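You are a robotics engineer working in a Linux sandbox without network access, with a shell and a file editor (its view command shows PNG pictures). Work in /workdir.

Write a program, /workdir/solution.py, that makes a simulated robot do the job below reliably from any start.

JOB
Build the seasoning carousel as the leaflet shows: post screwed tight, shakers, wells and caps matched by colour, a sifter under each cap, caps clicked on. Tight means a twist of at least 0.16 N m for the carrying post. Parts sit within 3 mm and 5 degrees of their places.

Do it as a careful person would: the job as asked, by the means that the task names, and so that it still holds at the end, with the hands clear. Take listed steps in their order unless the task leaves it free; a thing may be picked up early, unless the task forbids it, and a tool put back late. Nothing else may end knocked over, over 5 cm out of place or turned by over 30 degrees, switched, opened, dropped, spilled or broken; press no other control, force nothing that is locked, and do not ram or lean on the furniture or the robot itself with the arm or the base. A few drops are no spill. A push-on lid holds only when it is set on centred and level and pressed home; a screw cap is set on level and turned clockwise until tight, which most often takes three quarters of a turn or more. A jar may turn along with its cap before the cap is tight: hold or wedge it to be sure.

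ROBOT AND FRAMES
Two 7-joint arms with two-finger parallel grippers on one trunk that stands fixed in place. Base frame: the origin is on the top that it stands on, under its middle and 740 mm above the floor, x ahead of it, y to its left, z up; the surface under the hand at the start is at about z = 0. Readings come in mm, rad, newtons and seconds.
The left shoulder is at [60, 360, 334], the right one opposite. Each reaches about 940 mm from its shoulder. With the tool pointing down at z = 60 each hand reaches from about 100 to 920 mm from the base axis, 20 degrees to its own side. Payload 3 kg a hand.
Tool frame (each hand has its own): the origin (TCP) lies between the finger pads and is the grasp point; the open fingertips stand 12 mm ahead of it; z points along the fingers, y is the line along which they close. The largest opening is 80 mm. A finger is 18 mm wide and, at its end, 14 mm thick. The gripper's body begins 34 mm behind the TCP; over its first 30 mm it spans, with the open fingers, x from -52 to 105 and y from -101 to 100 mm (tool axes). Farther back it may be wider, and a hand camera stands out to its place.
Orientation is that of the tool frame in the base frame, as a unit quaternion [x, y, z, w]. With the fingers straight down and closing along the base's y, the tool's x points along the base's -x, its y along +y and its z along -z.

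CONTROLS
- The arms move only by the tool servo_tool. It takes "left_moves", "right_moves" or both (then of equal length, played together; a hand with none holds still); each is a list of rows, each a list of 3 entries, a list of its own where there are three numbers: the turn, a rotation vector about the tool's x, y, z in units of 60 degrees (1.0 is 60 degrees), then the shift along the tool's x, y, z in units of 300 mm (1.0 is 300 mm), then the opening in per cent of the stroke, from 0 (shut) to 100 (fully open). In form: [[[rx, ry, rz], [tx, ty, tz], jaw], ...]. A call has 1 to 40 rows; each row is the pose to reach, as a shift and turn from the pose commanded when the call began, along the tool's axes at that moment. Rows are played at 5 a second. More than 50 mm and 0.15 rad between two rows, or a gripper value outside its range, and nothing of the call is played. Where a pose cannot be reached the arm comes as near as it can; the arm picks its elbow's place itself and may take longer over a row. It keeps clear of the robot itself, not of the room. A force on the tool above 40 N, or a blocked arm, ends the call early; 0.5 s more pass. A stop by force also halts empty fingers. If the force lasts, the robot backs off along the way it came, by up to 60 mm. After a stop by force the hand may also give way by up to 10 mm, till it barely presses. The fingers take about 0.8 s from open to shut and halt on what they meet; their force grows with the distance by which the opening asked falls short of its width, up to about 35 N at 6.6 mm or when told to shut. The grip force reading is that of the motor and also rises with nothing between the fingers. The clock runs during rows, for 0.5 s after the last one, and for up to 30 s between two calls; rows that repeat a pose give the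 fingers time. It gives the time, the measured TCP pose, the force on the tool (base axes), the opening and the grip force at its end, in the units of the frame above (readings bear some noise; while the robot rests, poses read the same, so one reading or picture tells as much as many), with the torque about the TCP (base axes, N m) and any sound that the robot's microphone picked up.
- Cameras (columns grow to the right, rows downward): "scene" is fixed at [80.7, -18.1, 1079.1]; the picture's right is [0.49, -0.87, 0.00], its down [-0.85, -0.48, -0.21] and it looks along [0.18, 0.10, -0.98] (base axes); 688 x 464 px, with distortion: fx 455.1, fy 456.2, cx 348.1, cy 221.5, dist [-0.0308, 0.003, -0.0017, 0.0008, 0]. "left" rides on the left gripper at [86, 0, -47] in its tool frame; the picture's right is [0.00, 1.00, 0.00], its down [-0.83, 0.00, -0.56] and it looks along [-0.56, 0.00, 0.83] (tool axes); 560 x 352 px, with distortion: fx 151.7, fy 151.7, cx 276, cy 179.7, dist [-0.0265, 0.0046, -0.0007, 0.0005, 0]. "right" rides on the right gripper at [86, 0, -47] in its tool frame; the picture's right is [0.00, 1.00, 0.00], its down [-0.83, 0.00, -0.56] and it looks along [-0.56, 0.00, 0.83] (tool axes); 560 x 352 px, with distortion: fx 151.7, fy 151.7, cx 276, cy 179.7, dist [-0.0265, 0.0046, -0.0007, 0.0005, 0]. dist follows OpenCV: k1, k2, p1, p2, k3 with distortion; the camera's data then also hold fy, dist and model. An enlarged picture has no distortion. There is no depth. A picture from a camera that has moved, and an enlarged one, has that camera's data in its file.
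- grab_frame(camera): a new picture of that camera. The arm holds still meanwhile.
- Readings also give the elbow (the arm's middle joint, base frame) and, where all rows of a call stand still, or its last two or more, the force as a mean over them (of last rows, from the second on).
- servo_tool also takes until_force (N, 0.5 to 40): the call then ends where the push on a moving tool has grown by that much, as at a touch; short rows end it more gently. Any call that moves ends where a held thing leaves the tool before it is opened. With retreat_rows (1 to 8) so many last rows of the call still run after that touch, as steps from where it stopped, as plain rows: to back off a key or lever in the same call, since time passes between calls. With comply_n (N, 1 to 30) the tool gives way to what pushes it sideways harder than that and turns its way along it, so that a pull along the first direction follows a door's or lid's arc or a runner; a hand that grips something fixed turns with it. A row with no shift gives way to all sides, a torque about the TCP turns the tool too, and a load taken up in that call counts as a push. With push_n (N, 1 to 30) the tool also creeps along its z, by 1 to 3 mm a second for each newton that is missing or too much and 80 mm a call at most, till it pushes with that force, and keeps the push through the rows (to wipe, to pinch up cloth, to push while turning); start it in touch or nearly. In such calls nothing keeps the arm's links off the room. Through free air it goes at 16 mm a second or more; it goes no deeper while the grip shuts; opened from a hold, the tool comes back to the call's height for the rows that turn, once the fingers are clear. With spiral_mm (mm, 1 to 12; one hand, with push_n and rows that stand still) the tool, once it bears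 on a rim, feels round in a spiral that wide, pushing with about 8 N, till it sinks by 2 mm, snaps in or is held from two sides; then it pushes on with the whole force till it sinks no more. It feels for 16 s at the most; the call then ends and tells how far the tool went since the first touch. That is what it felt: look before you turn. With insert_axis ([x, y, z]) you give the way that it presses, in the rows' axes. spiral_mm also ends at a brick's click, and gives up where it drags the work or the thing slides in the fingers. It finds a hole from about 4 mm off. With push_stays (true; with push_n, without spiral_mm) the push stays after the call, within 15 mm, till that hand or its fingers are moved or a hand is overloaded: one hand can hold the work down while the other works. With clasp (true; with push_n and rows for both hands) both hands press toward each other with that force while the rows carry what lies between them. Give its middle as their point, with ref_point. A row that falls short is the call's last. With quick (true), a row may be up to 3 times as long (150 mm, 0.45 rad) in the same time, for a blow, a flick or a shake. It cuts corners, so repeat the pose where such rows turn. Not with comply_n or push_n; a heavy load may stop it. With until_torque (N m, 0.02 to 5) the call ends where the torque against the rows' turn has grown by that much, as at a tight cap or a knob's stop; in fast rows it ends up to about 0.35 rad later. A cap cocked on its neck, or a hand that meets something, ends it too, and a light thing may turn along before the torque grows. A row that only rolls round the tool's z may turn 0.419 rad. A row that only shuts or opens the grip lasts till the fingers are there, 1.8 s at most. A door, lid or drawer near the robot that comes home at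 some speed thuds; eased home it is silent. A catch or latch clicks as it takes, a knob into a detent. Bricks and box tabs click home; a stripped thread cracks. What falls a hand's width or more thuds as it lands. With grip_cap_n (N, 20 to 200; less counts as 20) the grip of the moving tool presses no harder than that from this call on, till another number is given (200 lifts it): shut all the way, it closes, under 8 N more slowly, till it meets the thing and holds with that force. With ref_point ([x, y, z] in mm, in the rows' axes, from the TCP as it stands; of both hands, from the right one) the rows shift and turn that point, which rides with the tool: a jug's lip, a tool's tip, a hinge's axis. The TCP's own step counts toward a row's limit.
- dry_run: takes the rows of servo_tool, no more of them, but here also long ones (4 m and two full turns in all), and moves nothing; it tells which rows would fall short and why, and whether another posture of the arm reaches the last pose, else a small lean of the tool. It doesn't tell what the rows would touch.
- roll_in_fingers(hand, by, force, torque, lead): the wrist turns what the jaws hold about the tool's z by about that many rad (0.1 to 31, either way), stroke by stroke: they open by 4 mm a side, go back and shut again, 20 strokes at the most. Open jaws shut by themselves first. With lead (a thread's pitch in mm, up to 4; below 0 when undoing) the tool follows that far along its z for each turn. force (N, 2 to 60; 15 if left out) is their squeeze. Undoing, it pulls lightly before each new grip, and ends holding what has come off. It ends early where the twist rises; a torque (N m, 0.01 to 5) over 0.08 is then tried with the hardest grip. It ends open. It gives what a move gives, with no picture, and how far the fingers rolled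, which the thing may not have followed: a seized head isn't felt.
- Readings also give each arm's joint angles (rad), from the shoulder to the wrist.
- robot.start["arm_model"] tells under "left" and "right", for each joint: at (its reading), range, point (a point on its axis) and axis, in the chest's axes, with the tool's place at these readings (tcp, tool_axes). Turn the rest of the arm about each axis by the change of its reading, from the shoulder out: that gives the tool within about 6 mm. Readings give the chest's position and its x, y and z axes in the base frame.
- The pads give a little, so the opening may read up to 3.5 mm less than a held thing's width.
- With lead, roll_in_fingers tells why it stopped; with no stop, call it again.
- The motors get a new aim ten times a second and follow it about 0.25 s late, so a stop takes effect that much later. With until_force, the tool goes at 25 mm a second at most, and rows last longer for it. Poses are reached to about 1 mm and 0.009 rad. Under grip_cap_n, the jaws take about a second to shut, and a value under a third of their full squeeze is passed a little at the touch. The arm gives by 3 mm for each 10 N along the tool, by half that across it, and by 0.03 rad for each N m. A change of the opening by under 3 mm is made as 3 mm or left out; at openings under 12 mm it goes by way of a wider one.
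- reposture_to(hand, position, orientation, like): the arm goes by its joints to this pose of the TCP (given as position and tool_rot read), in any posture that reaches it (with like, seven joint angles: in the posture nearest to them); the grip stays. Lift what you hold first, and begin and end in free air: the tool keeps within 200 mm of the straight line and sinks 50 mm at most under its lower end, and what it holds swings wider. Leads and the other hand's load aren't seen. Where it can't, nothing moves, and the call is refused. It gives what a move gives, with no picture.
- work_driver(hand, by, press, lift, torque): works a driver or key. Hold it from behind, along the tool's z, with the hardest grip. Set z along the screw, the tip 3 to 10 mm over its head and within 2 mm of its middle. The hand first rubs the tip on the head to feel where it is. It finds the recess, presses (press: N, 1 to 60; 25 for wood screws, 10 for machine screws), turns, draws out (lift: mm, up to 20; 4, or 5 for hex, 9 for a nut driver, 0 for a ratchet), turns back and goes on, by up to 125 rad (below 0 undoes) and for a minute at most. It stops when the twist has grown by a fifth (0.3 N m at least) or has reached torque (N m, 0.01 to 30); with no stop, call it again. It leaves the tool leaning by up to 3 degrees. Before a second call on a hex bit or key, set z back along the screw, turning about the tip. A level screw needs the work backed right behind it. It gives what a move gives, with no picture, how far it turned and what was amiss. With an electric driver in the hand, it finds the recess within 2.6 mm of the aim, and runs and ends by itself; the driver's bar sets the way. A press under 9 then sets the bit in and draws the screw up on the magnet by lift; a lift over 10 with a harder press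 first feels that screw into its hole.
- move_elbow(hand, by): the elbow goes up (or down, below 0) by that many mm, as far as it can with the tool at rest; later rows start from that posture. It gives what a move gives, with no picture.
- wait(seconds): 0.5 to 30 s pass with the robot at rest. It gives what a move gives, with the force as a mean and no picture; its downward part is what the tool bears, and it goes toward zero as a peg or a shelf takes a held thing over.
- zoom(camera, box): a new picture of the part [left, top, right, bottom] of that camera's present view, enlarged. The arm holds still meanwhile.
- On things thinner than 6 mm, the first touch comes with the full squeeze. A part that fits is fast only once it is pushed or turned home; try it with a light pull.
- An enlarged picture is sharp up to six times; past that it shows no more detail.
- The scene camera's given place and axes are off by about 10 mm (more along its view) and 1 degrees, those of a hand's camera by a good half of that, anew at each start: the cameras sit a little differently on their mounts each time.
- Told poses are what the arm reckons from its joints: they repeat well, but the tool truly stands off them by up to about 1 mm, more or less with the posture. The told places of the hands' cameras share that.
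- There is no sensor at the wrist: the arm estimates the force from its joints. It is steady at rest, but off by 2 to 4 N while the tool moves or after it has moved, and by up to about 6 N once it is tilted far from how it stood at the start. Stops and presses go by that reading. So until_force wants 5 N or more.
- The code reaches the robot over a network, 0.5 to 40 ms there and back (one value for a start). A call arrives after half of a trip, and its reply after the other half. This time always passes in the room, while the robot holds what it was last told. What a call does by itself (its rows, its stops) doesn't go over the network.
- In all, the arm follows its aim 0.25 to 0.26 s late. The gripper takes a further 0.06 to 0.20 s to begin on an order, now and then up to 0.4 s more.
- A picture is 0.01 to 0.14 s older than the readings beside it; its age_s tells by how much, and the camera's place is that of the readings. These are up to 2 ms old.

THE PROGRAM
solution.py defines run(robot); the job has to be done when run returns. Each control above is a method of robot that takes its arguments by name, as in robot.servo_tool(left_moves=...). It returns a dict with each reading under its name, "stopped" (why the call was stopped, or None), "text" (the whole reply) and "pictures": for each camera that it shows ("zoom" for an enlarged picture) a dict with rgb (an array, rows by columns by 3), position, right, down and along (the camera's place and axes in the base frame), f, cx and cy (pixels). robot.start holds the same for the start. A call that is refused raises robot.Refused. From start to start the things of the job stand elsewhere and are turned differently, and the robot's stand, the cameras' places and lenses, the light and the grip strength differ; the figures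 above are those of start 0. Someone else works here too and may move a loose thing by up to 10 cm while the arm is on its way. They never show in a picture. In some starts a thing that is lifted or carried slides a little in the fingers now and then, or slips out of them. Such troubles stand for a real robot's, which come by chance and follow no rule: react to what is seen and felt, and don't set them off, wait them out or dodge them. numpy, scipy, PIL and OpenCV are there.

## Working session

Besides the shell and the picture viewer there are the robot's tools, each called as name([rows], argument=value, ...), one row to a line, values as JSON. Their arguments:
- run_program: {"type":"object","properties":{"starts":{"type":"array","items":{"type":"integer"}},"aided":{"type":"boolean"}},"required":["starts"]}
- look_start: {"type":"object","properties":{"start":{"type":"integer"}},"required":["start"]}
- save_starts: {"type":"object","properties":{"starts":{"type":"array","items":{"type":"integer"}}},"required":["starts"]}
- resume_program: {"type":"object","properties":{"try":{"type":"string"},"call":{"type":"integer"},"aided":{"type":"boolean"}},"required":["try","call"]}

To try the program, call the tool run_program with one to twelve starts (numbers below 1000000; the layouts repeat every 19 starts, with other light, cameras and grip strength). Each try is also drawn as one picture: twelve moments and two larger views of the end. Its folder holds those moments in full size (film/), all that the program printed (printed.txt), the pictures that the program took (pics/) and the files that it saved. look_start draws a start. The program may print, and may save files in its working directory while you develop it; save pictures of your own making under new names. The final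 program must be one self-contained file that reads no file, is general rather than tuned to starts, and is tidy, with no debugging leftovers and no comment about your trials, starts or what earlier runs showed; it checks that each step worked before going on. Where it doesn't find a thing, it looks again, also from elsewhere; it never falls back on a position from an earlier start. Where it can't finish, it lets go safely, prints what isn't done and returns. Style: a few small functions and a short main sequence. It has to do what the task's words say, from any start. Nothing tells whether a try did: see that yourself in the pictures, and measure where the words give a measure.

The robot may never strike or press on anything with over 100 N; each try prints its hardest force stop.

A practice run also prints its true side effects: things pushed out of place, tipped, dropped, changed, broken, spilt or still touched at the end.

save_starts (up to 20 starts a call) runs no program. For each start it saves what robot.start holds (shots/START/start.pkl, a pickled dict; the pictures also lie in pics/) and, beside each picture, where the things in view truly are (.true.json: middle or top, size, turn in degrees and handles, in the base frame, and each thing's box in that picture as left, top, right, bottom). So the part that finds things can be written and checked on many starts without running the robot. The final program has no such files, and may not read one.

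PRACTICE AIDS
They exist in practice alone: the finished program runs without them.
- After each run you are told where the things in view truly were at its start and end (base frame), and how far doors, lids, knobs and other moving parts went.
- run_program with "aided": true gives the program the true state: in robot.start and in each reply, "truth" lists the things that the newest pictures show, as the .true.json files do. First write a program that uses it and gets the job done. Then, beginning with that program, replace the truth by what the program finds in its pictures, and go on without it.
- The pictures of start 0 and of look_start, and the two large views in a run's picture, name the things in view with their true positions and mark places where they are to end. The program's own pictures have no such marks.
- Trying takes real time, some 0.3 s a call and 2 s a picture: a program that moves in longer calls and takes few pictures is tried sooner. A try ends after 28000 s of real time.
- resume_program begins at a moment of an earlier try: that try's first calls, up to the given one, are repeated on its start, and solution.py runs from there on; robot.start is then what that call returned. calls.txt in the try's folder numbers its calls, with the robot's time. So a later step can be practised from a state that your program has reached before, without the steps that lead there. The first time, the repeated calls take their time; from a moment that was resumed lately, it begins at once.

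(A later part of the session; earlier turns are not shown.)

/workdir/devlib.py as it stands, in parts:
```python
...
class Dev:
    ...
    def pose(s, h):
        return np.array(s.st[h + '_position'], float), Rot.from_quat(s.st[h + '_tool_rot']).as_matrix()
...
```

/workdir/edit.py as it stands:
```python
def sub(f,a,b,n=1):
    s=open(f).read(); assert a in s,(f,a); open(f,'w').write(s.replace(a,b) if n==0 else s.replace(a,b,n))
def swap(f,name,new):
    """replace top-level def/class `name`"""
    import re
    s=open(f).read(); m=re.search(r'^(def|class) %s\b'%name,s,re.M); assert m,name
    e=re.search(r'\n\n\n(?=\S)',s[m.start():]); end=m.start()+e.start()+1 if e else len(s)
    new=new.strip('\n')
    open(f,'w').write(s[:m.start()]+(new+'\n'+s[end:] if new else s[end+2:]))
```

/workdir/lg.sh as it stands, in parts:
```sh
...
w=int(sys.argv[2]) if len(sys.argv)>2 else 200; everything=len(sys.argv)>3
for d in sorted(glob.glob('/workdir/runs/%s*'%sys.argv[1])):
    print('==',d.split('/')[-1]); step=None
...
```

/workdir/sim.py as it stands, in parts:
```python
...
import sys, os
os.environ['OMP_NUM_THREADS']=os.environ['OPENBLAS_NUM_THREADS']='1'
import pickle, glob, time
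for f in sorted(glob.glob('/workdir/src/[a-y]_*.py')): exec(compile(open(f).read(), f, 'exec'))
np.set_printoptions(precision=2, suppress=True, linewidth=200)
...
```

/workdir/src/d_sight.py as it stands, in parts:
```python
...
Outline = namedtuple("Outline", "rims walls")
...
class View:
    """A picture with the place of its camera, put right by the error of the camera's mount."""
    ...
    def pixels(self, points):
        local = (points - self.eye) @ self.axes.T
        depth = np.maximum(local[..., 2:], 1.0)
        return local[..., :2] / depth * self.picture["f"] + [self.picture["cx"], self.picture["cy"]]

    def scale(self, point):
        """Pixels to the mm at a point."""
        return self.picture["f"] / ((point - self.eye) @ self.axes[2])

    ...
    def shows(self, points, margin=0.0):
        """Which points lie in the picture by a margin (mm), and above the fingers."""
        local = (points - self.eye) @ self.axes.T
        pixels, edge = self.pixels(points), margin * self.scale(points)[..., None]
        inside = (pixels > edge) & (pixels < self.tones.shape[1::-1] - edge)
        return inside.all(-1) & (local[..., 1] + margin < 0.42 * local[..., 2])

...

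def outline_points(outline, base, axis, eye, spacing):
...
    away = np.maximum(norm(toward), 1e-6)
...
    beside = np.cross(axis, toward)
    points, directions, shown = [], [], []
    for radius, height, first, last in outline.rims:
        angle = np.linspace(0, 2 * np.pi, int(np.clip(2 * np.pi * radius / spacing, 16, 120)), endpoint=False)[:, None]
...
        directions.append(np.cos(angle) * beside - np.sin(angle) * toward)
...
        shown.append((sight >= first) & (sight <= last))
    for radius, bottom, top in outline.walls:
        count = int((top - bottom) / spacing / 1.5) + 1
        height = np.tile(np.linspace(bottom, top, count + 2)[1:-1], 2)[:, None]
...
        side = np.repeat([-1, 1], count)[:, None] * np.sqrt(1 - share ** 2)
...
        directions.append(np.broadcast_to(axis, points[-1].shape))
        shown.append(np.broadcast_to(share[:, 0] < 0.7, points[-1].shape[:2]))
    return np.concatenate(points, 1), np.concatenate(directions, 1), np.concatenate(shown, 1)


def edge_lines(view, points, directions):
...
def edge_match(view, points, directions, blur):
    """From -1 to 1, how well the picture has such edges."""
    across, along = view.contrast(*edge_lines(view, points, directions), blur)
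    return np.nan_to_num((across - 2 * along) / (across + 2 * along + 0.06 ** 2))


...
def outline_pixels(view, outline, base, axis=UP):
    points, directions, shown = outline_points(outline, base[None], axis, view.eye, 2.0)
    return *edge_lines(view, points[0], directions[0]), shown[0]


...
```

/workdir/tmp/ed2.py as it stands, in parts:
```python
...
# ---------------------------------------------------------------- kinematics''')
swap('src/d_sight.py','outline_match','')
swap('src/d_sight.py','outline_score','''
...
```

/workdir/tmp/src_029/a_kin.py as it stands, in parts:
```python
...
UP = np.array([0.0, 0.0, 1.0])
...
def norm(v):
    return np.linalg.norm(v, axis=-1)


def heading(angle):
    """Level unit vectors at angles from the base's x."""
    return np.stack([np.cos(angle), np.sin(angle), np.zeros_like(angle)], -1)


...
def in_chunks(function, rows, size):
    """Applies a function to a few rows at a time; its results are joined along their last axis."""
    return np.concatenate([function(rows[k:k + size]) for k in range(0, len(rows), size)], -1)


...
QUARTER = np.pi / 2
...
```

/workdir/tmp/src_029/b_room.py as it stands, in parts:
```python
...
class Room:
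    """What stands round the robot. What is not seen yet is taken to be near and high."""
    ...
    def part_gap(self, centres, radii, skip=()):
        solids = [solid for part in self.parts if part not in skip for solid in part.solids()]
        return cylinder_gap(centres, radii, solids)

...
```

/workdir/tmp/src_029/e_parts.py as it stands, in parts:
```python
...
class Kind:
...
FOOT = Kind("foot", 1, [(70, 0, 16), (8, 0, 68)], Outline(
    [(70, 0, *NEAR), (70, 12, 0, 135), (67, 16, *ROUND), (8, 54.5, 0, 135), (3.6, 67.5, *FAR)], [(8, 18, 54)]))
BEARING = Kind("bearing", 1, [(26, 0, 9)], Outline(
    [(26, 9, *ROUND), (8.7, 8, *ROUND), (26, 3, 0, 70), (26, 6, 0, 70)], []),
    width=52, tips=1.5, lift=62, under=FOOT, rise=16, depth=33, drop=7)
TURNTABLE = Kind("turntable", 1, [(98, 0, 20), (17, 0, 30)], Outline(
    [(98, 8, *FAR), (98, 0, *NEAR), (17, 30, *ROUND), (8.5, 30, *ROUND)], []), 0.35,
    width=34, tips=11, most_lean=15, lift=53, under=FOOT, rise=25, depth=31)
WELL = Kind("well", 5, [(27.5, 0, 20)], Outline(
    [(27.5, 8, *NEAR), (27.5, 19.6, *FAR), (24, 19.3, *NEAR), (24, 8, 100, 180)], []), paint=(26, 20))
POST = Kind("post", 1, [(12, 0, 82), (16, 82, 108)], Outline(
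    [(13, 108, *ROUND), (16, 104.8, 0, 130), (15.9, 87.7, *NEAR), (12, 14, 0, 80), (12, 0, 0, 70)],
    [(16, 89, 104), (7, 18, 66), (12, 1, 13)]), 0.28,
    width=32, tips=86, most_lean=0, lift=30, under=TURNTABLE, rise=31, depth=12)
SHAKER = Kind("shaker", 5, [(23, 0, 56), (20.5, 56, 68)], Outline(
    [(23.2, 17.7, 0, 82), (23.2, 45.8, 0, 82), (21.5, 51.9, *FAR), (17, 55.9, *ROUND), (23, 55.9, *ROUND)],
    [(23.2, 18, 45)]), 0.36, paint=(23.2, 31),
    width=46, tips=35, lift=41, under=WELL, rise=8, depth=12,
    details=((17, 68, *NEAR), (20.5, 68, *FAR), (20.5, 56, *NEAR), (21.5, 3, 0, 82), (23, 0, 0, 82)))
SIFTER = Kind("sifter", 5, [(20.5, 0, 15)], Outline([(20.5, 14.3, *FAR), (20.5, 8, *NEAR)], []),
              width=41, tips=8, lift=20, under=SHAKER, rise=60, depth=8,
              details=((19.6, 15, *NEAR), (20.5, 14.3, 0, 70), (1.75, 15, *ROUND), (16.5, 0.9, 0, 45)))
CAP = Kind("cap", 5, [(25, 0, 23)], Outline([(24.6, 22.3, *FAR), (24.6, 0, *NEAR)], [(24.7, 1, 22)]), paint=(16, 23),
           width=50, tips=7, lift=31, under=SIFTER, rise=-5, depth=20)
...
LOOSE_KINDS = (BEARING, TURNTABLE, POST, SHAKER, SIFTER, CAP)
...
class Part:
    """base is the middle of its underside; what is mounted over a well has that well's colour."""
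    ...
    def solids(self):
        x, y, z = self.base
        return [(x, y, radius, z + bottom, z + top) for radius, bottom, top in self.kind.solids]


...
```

View /workdir/tmp/m.png

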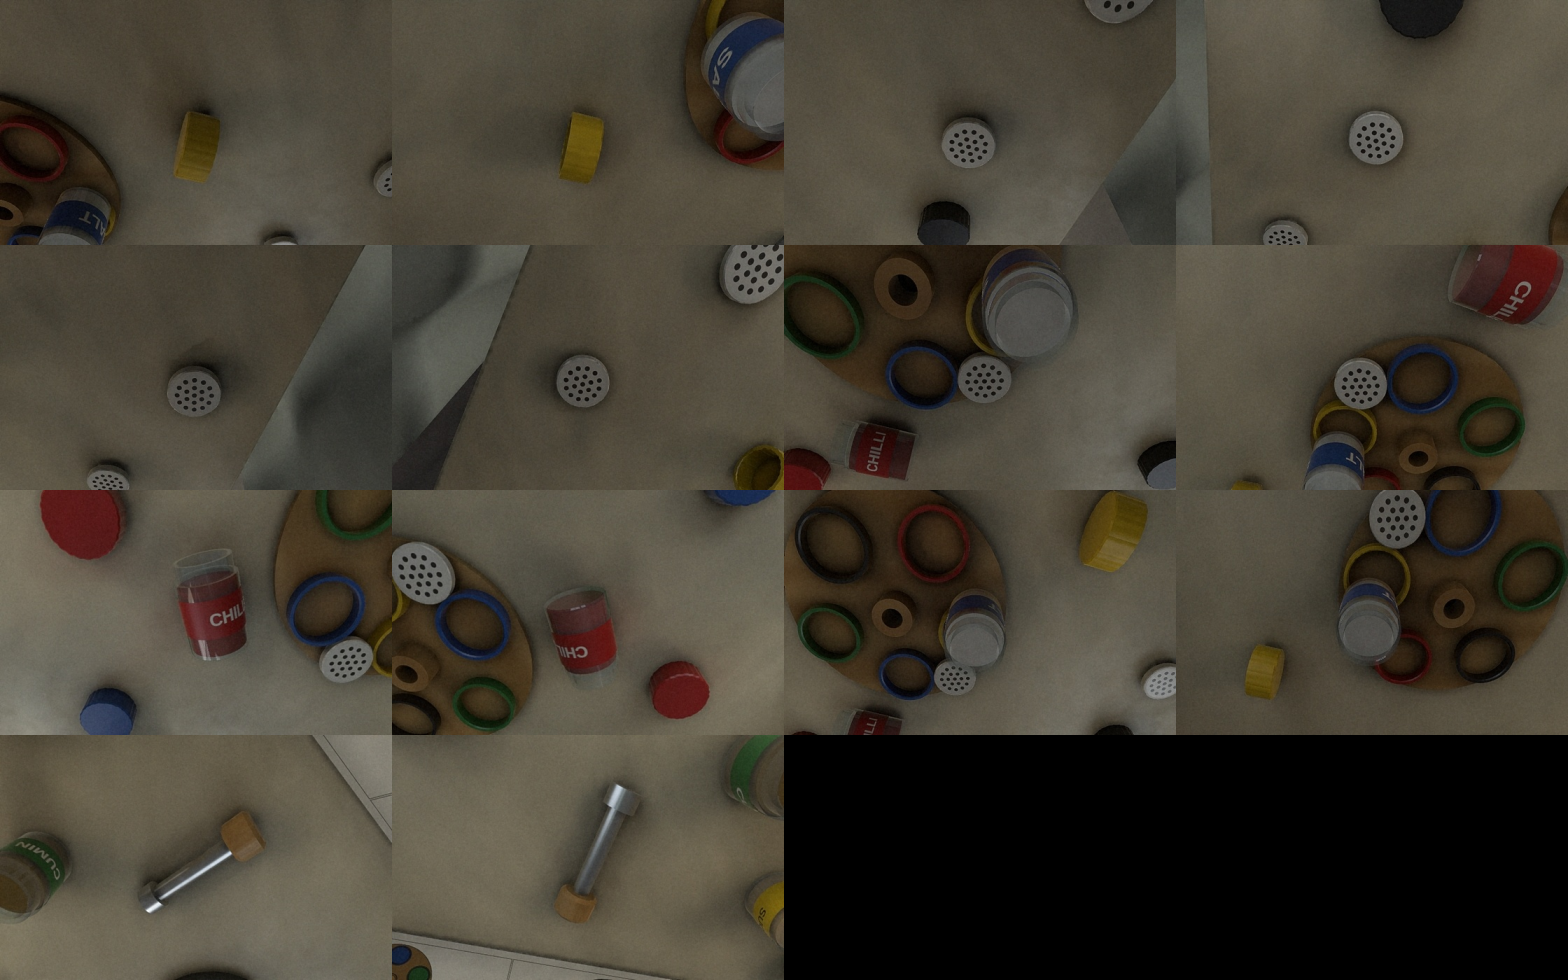

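```bash
cd /workdir && cp -r src tmp/src_029 && mv src/j_steps.py src/k_steps.py && python - <<'P'
from edit import sub, swap
f='src/d_sight.py'
swap(f,'outline_points','''
def outline_points(outline, base, axis, eye, spacing):
    """Points and directions of an outline for bases (n by 3) and axes, and which of them the eye can see."""
    base, axis = base[:, None], np.broadcast_to(axis, base.shape)[:, None]
    rise = ((eye - base) * axis).sum(-1)
    toward = eye - base - rise[..., None] * axis
    away = np.maximum(norm(toward), 1e-6)
    toward = toward / away[..., None]
    beside = np.cross(axis, toward)
    points, directions, shown = [], [], []
    for radius, height, first, last in outline.rims:
        angle = np.linspace(0, 2 * np.pi, int(np.clip(2 * np.pi * radius / spacing, 16, 120)), endpoint=False)[:, None]
        points.append(base + height * axis + radius * (np.cos(angle) * toward + np.sin(angle) * beside))
        directions.append(np.cos(angle) * beside - np.sin(angle) * toward)
        sight = np.degrees(np.arctan2(rise - height, away * np.cos(angle.T) - radius))
        shown.append((sight >= first) & (sight <= last))
    for radius, bottom, top in outline.walls:
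        count = int((top - bottom) / spacing / 1.5) + 1
        height = np.tile(np.linspace(bottom, top, count + 2)[1:-1], 2)[:, None]
        share = np.minimum(radius / away, 1)[..., None]
        side = np.repeat([-1, 1], count)[:, None] * np.sqrt(1 - share ** 2)
        points.append(base + height * axis + radius * (share * toward + side * beside))
        directions.append(np.broadcast_to(axis, points[-1].shape))
        shown.append(np.broadcast_to(share[:, 0] < 0.7, points[-1].shape[:2]))
    return np.concatenate(points, 1), np.concatenate(directions, 1), np.concatenate(shown, 1)
''')
P
cat > src/j_strays.py <<'P'


# ---------------------------------------------------------------- parts that have fallen

# A fallen part may lie any way up. Its pose is its middle and its axis, six numbers in all.
TUMBLED = {
    BEARING: BEARING.outline,
    TURNTABLE: TURNTABLE.outline,
    POST: Outline([(13, 108, -45, 180), (16, 104.8, -60, 130), (15.9, 87.7, -130, 88), (12, 14, -80, 80),
                   (12, 0, -180, 70)], [(16, 89, 104), (7, 18, 82), (12, 1, 13)]),
    SHAKER: Outline([(23.2, 17.7, -82, 82), (23.2, 45.8, -82, 82), (21.5, 51.9, -82, 180), (21.5, 3, -180, 82),
                     (20.5, 68, -82, 180)], [(23.2, 18, 45), (21.5, 4, 17), (20.5, 57, 68)]),
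    SIFTER: Outline([(20.5, 14.3, -88, 180), (20.5, 8, -180, 88), (16.5, 0.5, -180, 55)], [(20.5, 8, 15)]),
    CAP: Outline([(24.6, 22.3, -88, 180), (24.6, 0, -180, 88), (21.5, 0, -170, -10)], [(24.7, 1, 22)]),
}


def extent(kind, axis, direction):
    """How far a part reaches from its middle in a direction."""
    along = (axis @ direction)[..., None]
    radius, *ends = np.array(kind.solids).T
    return np.max([(end - kind.height / 2) * along + radius * np.sqrt(np.abs(1 - along ** 2)) for end in ends], (0, -1))


def pose_scores(views, kind, poses, slack):
    """How much of a part's outline the views show at each pose."""
    def score(some):
        bases = some[:, :3] - kind.height / 2 * some[:, 3:]
        points, directions, shown = outline_points(TUMBLED[kind], bases, some[:, 3:], view.eye, 2 + 2 * slack)
        return 2 * ((edge_match(view, points, directions, blur) - 0.15) * shown).mean(1)

    total, count = np.zeros(len(poses)), np.full(len(poses), 0.3)
    for view in views:
        shown = view.shows(poses[:, :3], 20)
        if shown.any():
            blur = view.blur(poses[shown, :3], slack)
            total[shown] += in_chunks(score, poses[shown], 500)
            count[shown] += 1
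    return total / count


def possible(room, kind, poses):
    """The poses that are sunk neither into the table nor into another part."""
    ends = poses[:, None, :3] + kind.height * np.array([[-0.3], [0.3]]) * poses[:, None, 3:]
    free = in_chunks(lambda some: room.part_gap(some, np.zeros(2)), ends, 5000) > 0
    return poses[free & (poses[:, 2] > extent(kind, poses[:, 3:], -UP) - 4)]


def best_poses(rig, views, kind, poses, slacks):
    """Tries ever nearer poses round the best ones; gives the best for each place, and their scores."""
    def fittest(poses, slack, count):
        scores = pose_scores(views, kind, poses, slack)
        order = np.argsort(-scores)[:3000]
        niches = np.round(poses[order] * [0.03, 0.03, 0.03, 0.8, 0.8, 0.8])
        order = order[np.sort(np.unique(niches, axis=0, return_index=True)[1])[:count]]
        return poses[order], scores[order]

    poses, scores = fittest(possible(rig.room, kind, poses), slacks[0], 60)
    for slack in slacks:
        spread = np.repeat([slack, 2.5 * slack / max(kind.height, 2 * kind.radius)], 3)
        near = poses + spread * rig.random.normal(size=(4000 // len(poses), len(poses), 6))
        near[..., 3:] *= rig.random.choice([1, -1], near.shape[:2], p=[0.8, 0.2])[..., None] / norm(near[..., 3:])[..., None]
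        poses, scores = fittest(np.r_[poses, possible(rig.room, kind, near.reshape(-1, 6))], slack, int(12 * slack))
    return poses, scores


def resting_poses(rig, kind, places):
    """Random poses at places: standing or lying, on the table or on what stands there."""
    tilt = rig.random.choice([0, QUARTER, np.pi], len(places), p=[0.06, 0.9, 0.04])[:, None]
    axes = np.sin(tilt) * heading(rig.random.uniform(0, 2 * np.pi, len(places))) + np.cos(tilt) * UP
    floor = np.zeros(len(places))
    for x, y, radius, _, top in (solid for part in rig.room.parts for solid in part.solids()):
        on_top = (norm(places[:, :2] - [x, y]) < radius + 5) & (rig.random.random(len(places)) < 0.7)
        floor = np.maximum(floor, top * on_top)
    return np.c_[places[:, :2], floor + extent(kind, axes, -UP), axes]
P
cat > tmp/ts.py <<'P'
import sys, os
os.environ['OMP_NUM_THREADS']=os.environ['OPENBLAS_NUM_THREADS']='1'
import pickle, glob, time, types
for f in sorted(glob.glob('/workdir/src/[a-y]_*.py')): exec(compile(open(f).read(), f, 'exec'))
np.set_printoptions(precision=2, suppress=True, linewidth=200)
KINDS={k.name:k for k in (FOOT,WELL)+LOOSE_KINDS}
def load(f):
    p,e,a=pickle.load(open(f,'rb')); v=View(p,np.zeros(6)); v.eye,v.axes=e,a; return v
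def case(run):
    d=glob.glob('/workdir/runs/%s*'%run)[0]; s=pickle.load(open(d+'/end.pkl','rb')); room=Room(); room.right,room.left,room.leaflet=s['room']
    room.parts=[Part(KINDS[t[0]],*t[1:]) for t in s['parts']]
    rig=types.SimpleNamespace(room=room,random=np.random.default_rng(int(os.environ.get('SEED',0))))
    return d,rig,[(KINDS[k],t) for k,t in pickle.load(open(d+'/truth.pkl','rb'))]
def draw(view,kind,pose,text=''):
    im=(255*(view.picture['rgb'][...,::-1]/255.)**0.6).astype(np.uint8)
    p,n,s=outline_pixels(view,TUMBLED[kind],pose[:3]-kind.height/2*pose[3:],pose[3:])
    for u in p[s]:
        if np.abs(u).max()<3000: cv2.circle(im,(int(u[0]*16),int(u[1]*16)),6,(255,0,255),-1,cv2.LINE_AA,4)
    c=view.pixels(pose[:3]).astype(int); im=cv2.copyMakeBorder(im,200,200,200,200,0); r=int(view.scale(pose[:3])*(max(kind.radius,kind.height/2)+14))
    im=cv2.resize(im[c[1]+200-r:c[1]+200+r,c[0]+200-r:c[0]+200+r],(230,230)); cv2.putText(im,text,(3,14),0,.45,(0,255,255)); return im
def tilt(p): return np.degrees(np.arccos(np.clip(p[5],-1,1)))
P
cat > tmp/ts1.py <<'P'
exec(open('/workdir/tmp/ts.py').read())
ims=[]
for run in sys.argv[1:]:
    d,rig,T=case(run)
    for k,(kind,t) in enumerate(T):
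        views=[load(f) for f in sorted(glob.glob(d+'/ov/near%02d_*.view'%k))]; c=np.array(t['centre']); t0=time.time()
        poses=np.c_[c+rig.random.normal(0,4,3)+rig.random.normal(0,7,(15000,3)),Rotation.random(15000,rig.random).apply(UP)]
        P,S=best_poses(rig,views,kind,poses,(3,2.5,2,1.5,1,0.7,0.5))
        f=[s for p,s in zip(P,S) if p[3:]@P[0,3:]<0][:1]
        print(run,k,kind.name,len(views),'err',(P[0,:3]-c).round(1),'tilt %.0f/%d'%(tilt(P[0]),t['tilt']),'score %.2f'%S[0],'flipped',np.round(f,2),'%.0fs'%(time.time()-t0),flush=True)
        ims+=[draw(v,kind,P[0],'%s %d'%(run,k)) for v in (views[0],views[len(views)//2])]
ims+=[ims[0]*0]*(-len(ims)%6); cv2.imwrite('/workdir/tmp/m.png',np.vstack([np.hstack(ims[i:i+6]) for i in range(0,len(ims),6)]))
P
python tmp/ts1.py 032 033
```

```text
032 0 cap 4 err [-0.6  0.1 -0.8] tilt 168/169 score 1.06 flipped [0.7] 2s
032 1 post 4 err [ 0.2 -0.1  1.2] tilt 86/87 score 0.53 flipped [0.17] 2s
032 2 bearing 4 err [ 0.   0.2 -0.2] tilt 21/20 score 0.68 flipped [] 2s
033 0 cap 4 err [ 0.4  0.8 -0.6] tilt 90/90 score 0.71 flipped [0.67] 3s
033 1 sifter 4 err [-0.5 -0.2  7.1] tilt 176/0 score 0.79 flipped [0.72] 2s
033 2 sifter 4 err [-0.1 -0.4  5.7] tilt 175/0 score 0.72 flipped [0.7] 2s
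033 3 sifter 4 err [-0.1  0.   8.5] tilt 169/0 score 0.59 flipped [0.26] 2s
033 4 shaker 4 err [0.4 0.7 0. ] tilt 89/90 score 0.55 flipped [0.17] 3s
033 5 shaker 4 err [0.3 0.1 0. ] tilt 1/0 score 0.70 flipped [0.54] 4s
033 6 post 4 err [-0.6  1.   0.2] tilt 87/87 score 0.56 flipped [0.1] 3s
```

View /workdir/tmp/m.png

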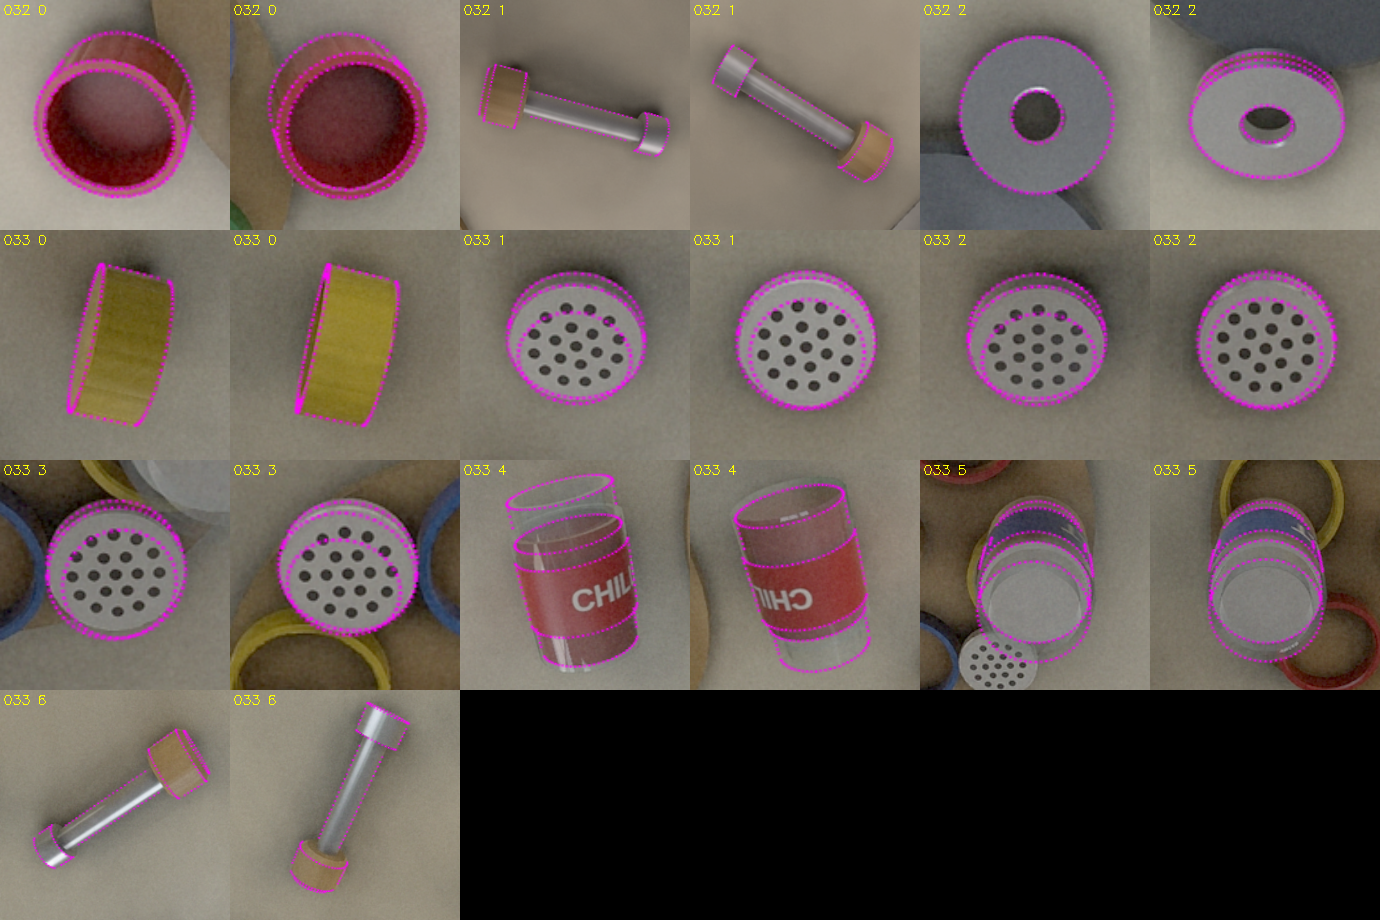

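```bash
cd /workdir && python - <<'P'
from edit import sub, swap
f='src/j_strays.py'
sub(f,"(16.5, 0.5, -180, 55)], [(20.5, 8, 15)]),","(16.5, 0.5, -180, 55), (1.75, 15, 20, 160)],\n                    [(20.5, 8, 15)]),")
swap(f,'possible','''
def possible(room, kind, poses):
    """The poses that rest on the table or near another part, and are sunk into neither."""
    ends = poses[:, None, :3] + kind.height * np.array([[-0.3], [0.3]]) * poses[:, None, 3:]
    gap = in_chunks(lambda some: room.part_gap(some, np.zeros(2)), ends, 5000)
    lowest = poses[:, 2] - extent(kind, poses[:, 3:], -UP)
    return poses[(gap > 0) & (lowest > -4) & ((lowest < 4) | (gap < kind.radius + 5))]
''')
P
cat > tmp/ts2.py <<'P'
exec(open('/workdir/tmp/ts.py').read())
for run in sys.argv[1:]:
    d,rig,T=case(run); room=rig.room; views=[load(f) for f in sorted(glob.glob(d+'/ov/far*.view'))]; known=list(room.parts)
    for k,(kind,t) in enumerate(T):
        t0=time.time(); c=np.array(t['centre'])
        room.parts=known+[Part(Kind('l',1,[(max(o.radius,o.height/2) if u['tilt']>30 else o.radius,0,u['centre'][2]*2)],Outline([],[])),np.r_[u['centre'][:2],0]) for o,u in T if u is not t and (o is kind or o.radius<30) and norm(np.array(u['centre'])-c)>70]
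        places=rig.random.uniform([50,room.right],[640,room.left],(int(os.environ.get('N',200000)),2))
        P,S=best_poses(rig,views,kind,resting_poses(rig,kind,places),(4,3,2.5,2,1.5,1.2))
        print(run,k,kind.name,t['tilt'],len(views),'%.0fs'%(time.time()-t0),' '.join('%s%.2f(%d,%d,%d|%d)'%('*'*int(norm(p[:3]-c)<15),s,*p[:3],tilt(p)) for p,s in list(zip(P,S))[:7]),flush=True)
P
python tmp/ts1.py 033 > tmp/o1.txt & python tmp/ts2.py 032 033; wait; cat tmp/o1.txt
```

```text
032 0 cap 169 12 17s *1.20(266,-12,17|167) *1.19(265,-12,15|168) 1.15(525,533,9|177) 1.03(524,530,16|173) *1.02(265,-16,14|163) *0.97(266,-16,17|165) 0.78(527,533,9|2)
032 1 post 87 12 23s *0.44(549,-164,13|87) *0.43(550,-163,14|87) *0.42(548,-163,17|89) *0.39(550,-163,16|88) *0.29(547,-166,15|93) *0.26(546,-164,17|95) *0.23(550,-167,15|91)
032 2 bearing 20 12 16s 0.75(42,-259,30|82) 0.72(41,-261,28|94) 0.68(50,-258,28|84) 0.66(50,-261,28|94) 0.61(534,269,22|105) 0.56(539,286,24|105) 0.56(530,249,27|73)
033 0 cap 90 12 12s 1.19(481,481,13|177) 1.17(483,482,11|177) 1.17(482,483,11|176) 1.17(483,483,12|178) 1.15(480,479,16|175) 1.13(178,-38,11|178) 1.07(483,479,17|175)
033 1 sifter 0 12 15s *0.73(385,-402,13|172) *0.68(385,-401,17|160) 0.67(482,483,20|152) 0.67(504,-452,20|173) 0.67(482,484,19|154) 0.66(483,483,19|153) 0.65(483,483,20|149)
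033 2 sifter 0 12 15s *0.74(508,-458,11|169) 0.70(386,-399,21|174) *0.70(506,-455,16|163) 0.69(300,552,19|162) 0.68(482,483,19|152) 0.67(481,483,19|153) 0.66(483,483,20|150)
033 3 sifter 0 12 13s 0.70(301,553,19|165) 0.69(385,-399,21|176) 0.68(482,483,20|149) 0.67(482,483,20|151) 0.66(505,-453,20|165) 0.66(483,483,19|153) 0.65(483,482,20|149)
033 4 shaker 90 12 19s *0.38(245,-115,22|91) *0.34(245,-116,21|92) *0.28(245,-113,23|85) 0.17(477,479,32|4) 0.16(479,478,34|166) *0.16(250,-114,24|88) 0.16(480,483,31|174)
033 5 shaker 0 12 19s *0.67(409,-195,51|1) *0.63(411,-196,49|2) *0.53(410,-195,51|178) *0.52(411,-194,46|176) *0.35(416,-198,51|20) *0.35(416,-198,49|17) 0.29(416,-199,41|166)
033 6 post 87 12 17s *0.28(423,235,14|87) *0.26(422,234,16|86) 0.08(38,504,12|88) 0.07(42,505,20|84) *0.07(418,236,15|93) *0.06(419,236,17|96) 0.06(44,-397,17|93)
033 0 cap 4 err [-0.1  0.9 -0.5] tilt 90/90 score 0.72 flipped [0.68] 3s
033 1 sifter 4 err [-0.3 -0.1 -0.3] tilt 1/0 score 0.80 flipped [0.62] 2s
033 2 sifter 4 err [ 0.3 -0.3 -0.7] tilt 2/0 score 0.77 flipped [0.64] 2s
033 3 sifter 4 err [-0.6  0.3  8.5] tilt 175/0 score 0.59 flipped [] 2s
033 4 shaker 4 err [ 0.4  0.7 -0.9] tilt 89/90 score 0.55 flipped [0.16] 3s
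033 5 shaker 4 err [ 0.4  0.3 -0.2] tilt 1/0 score 0.71 flipped [0.55] 5s
033 6 post 4 err [-0.6  1.2  0. ] tilt 86/87 score 0.56 flipped [0.1] 3s
```

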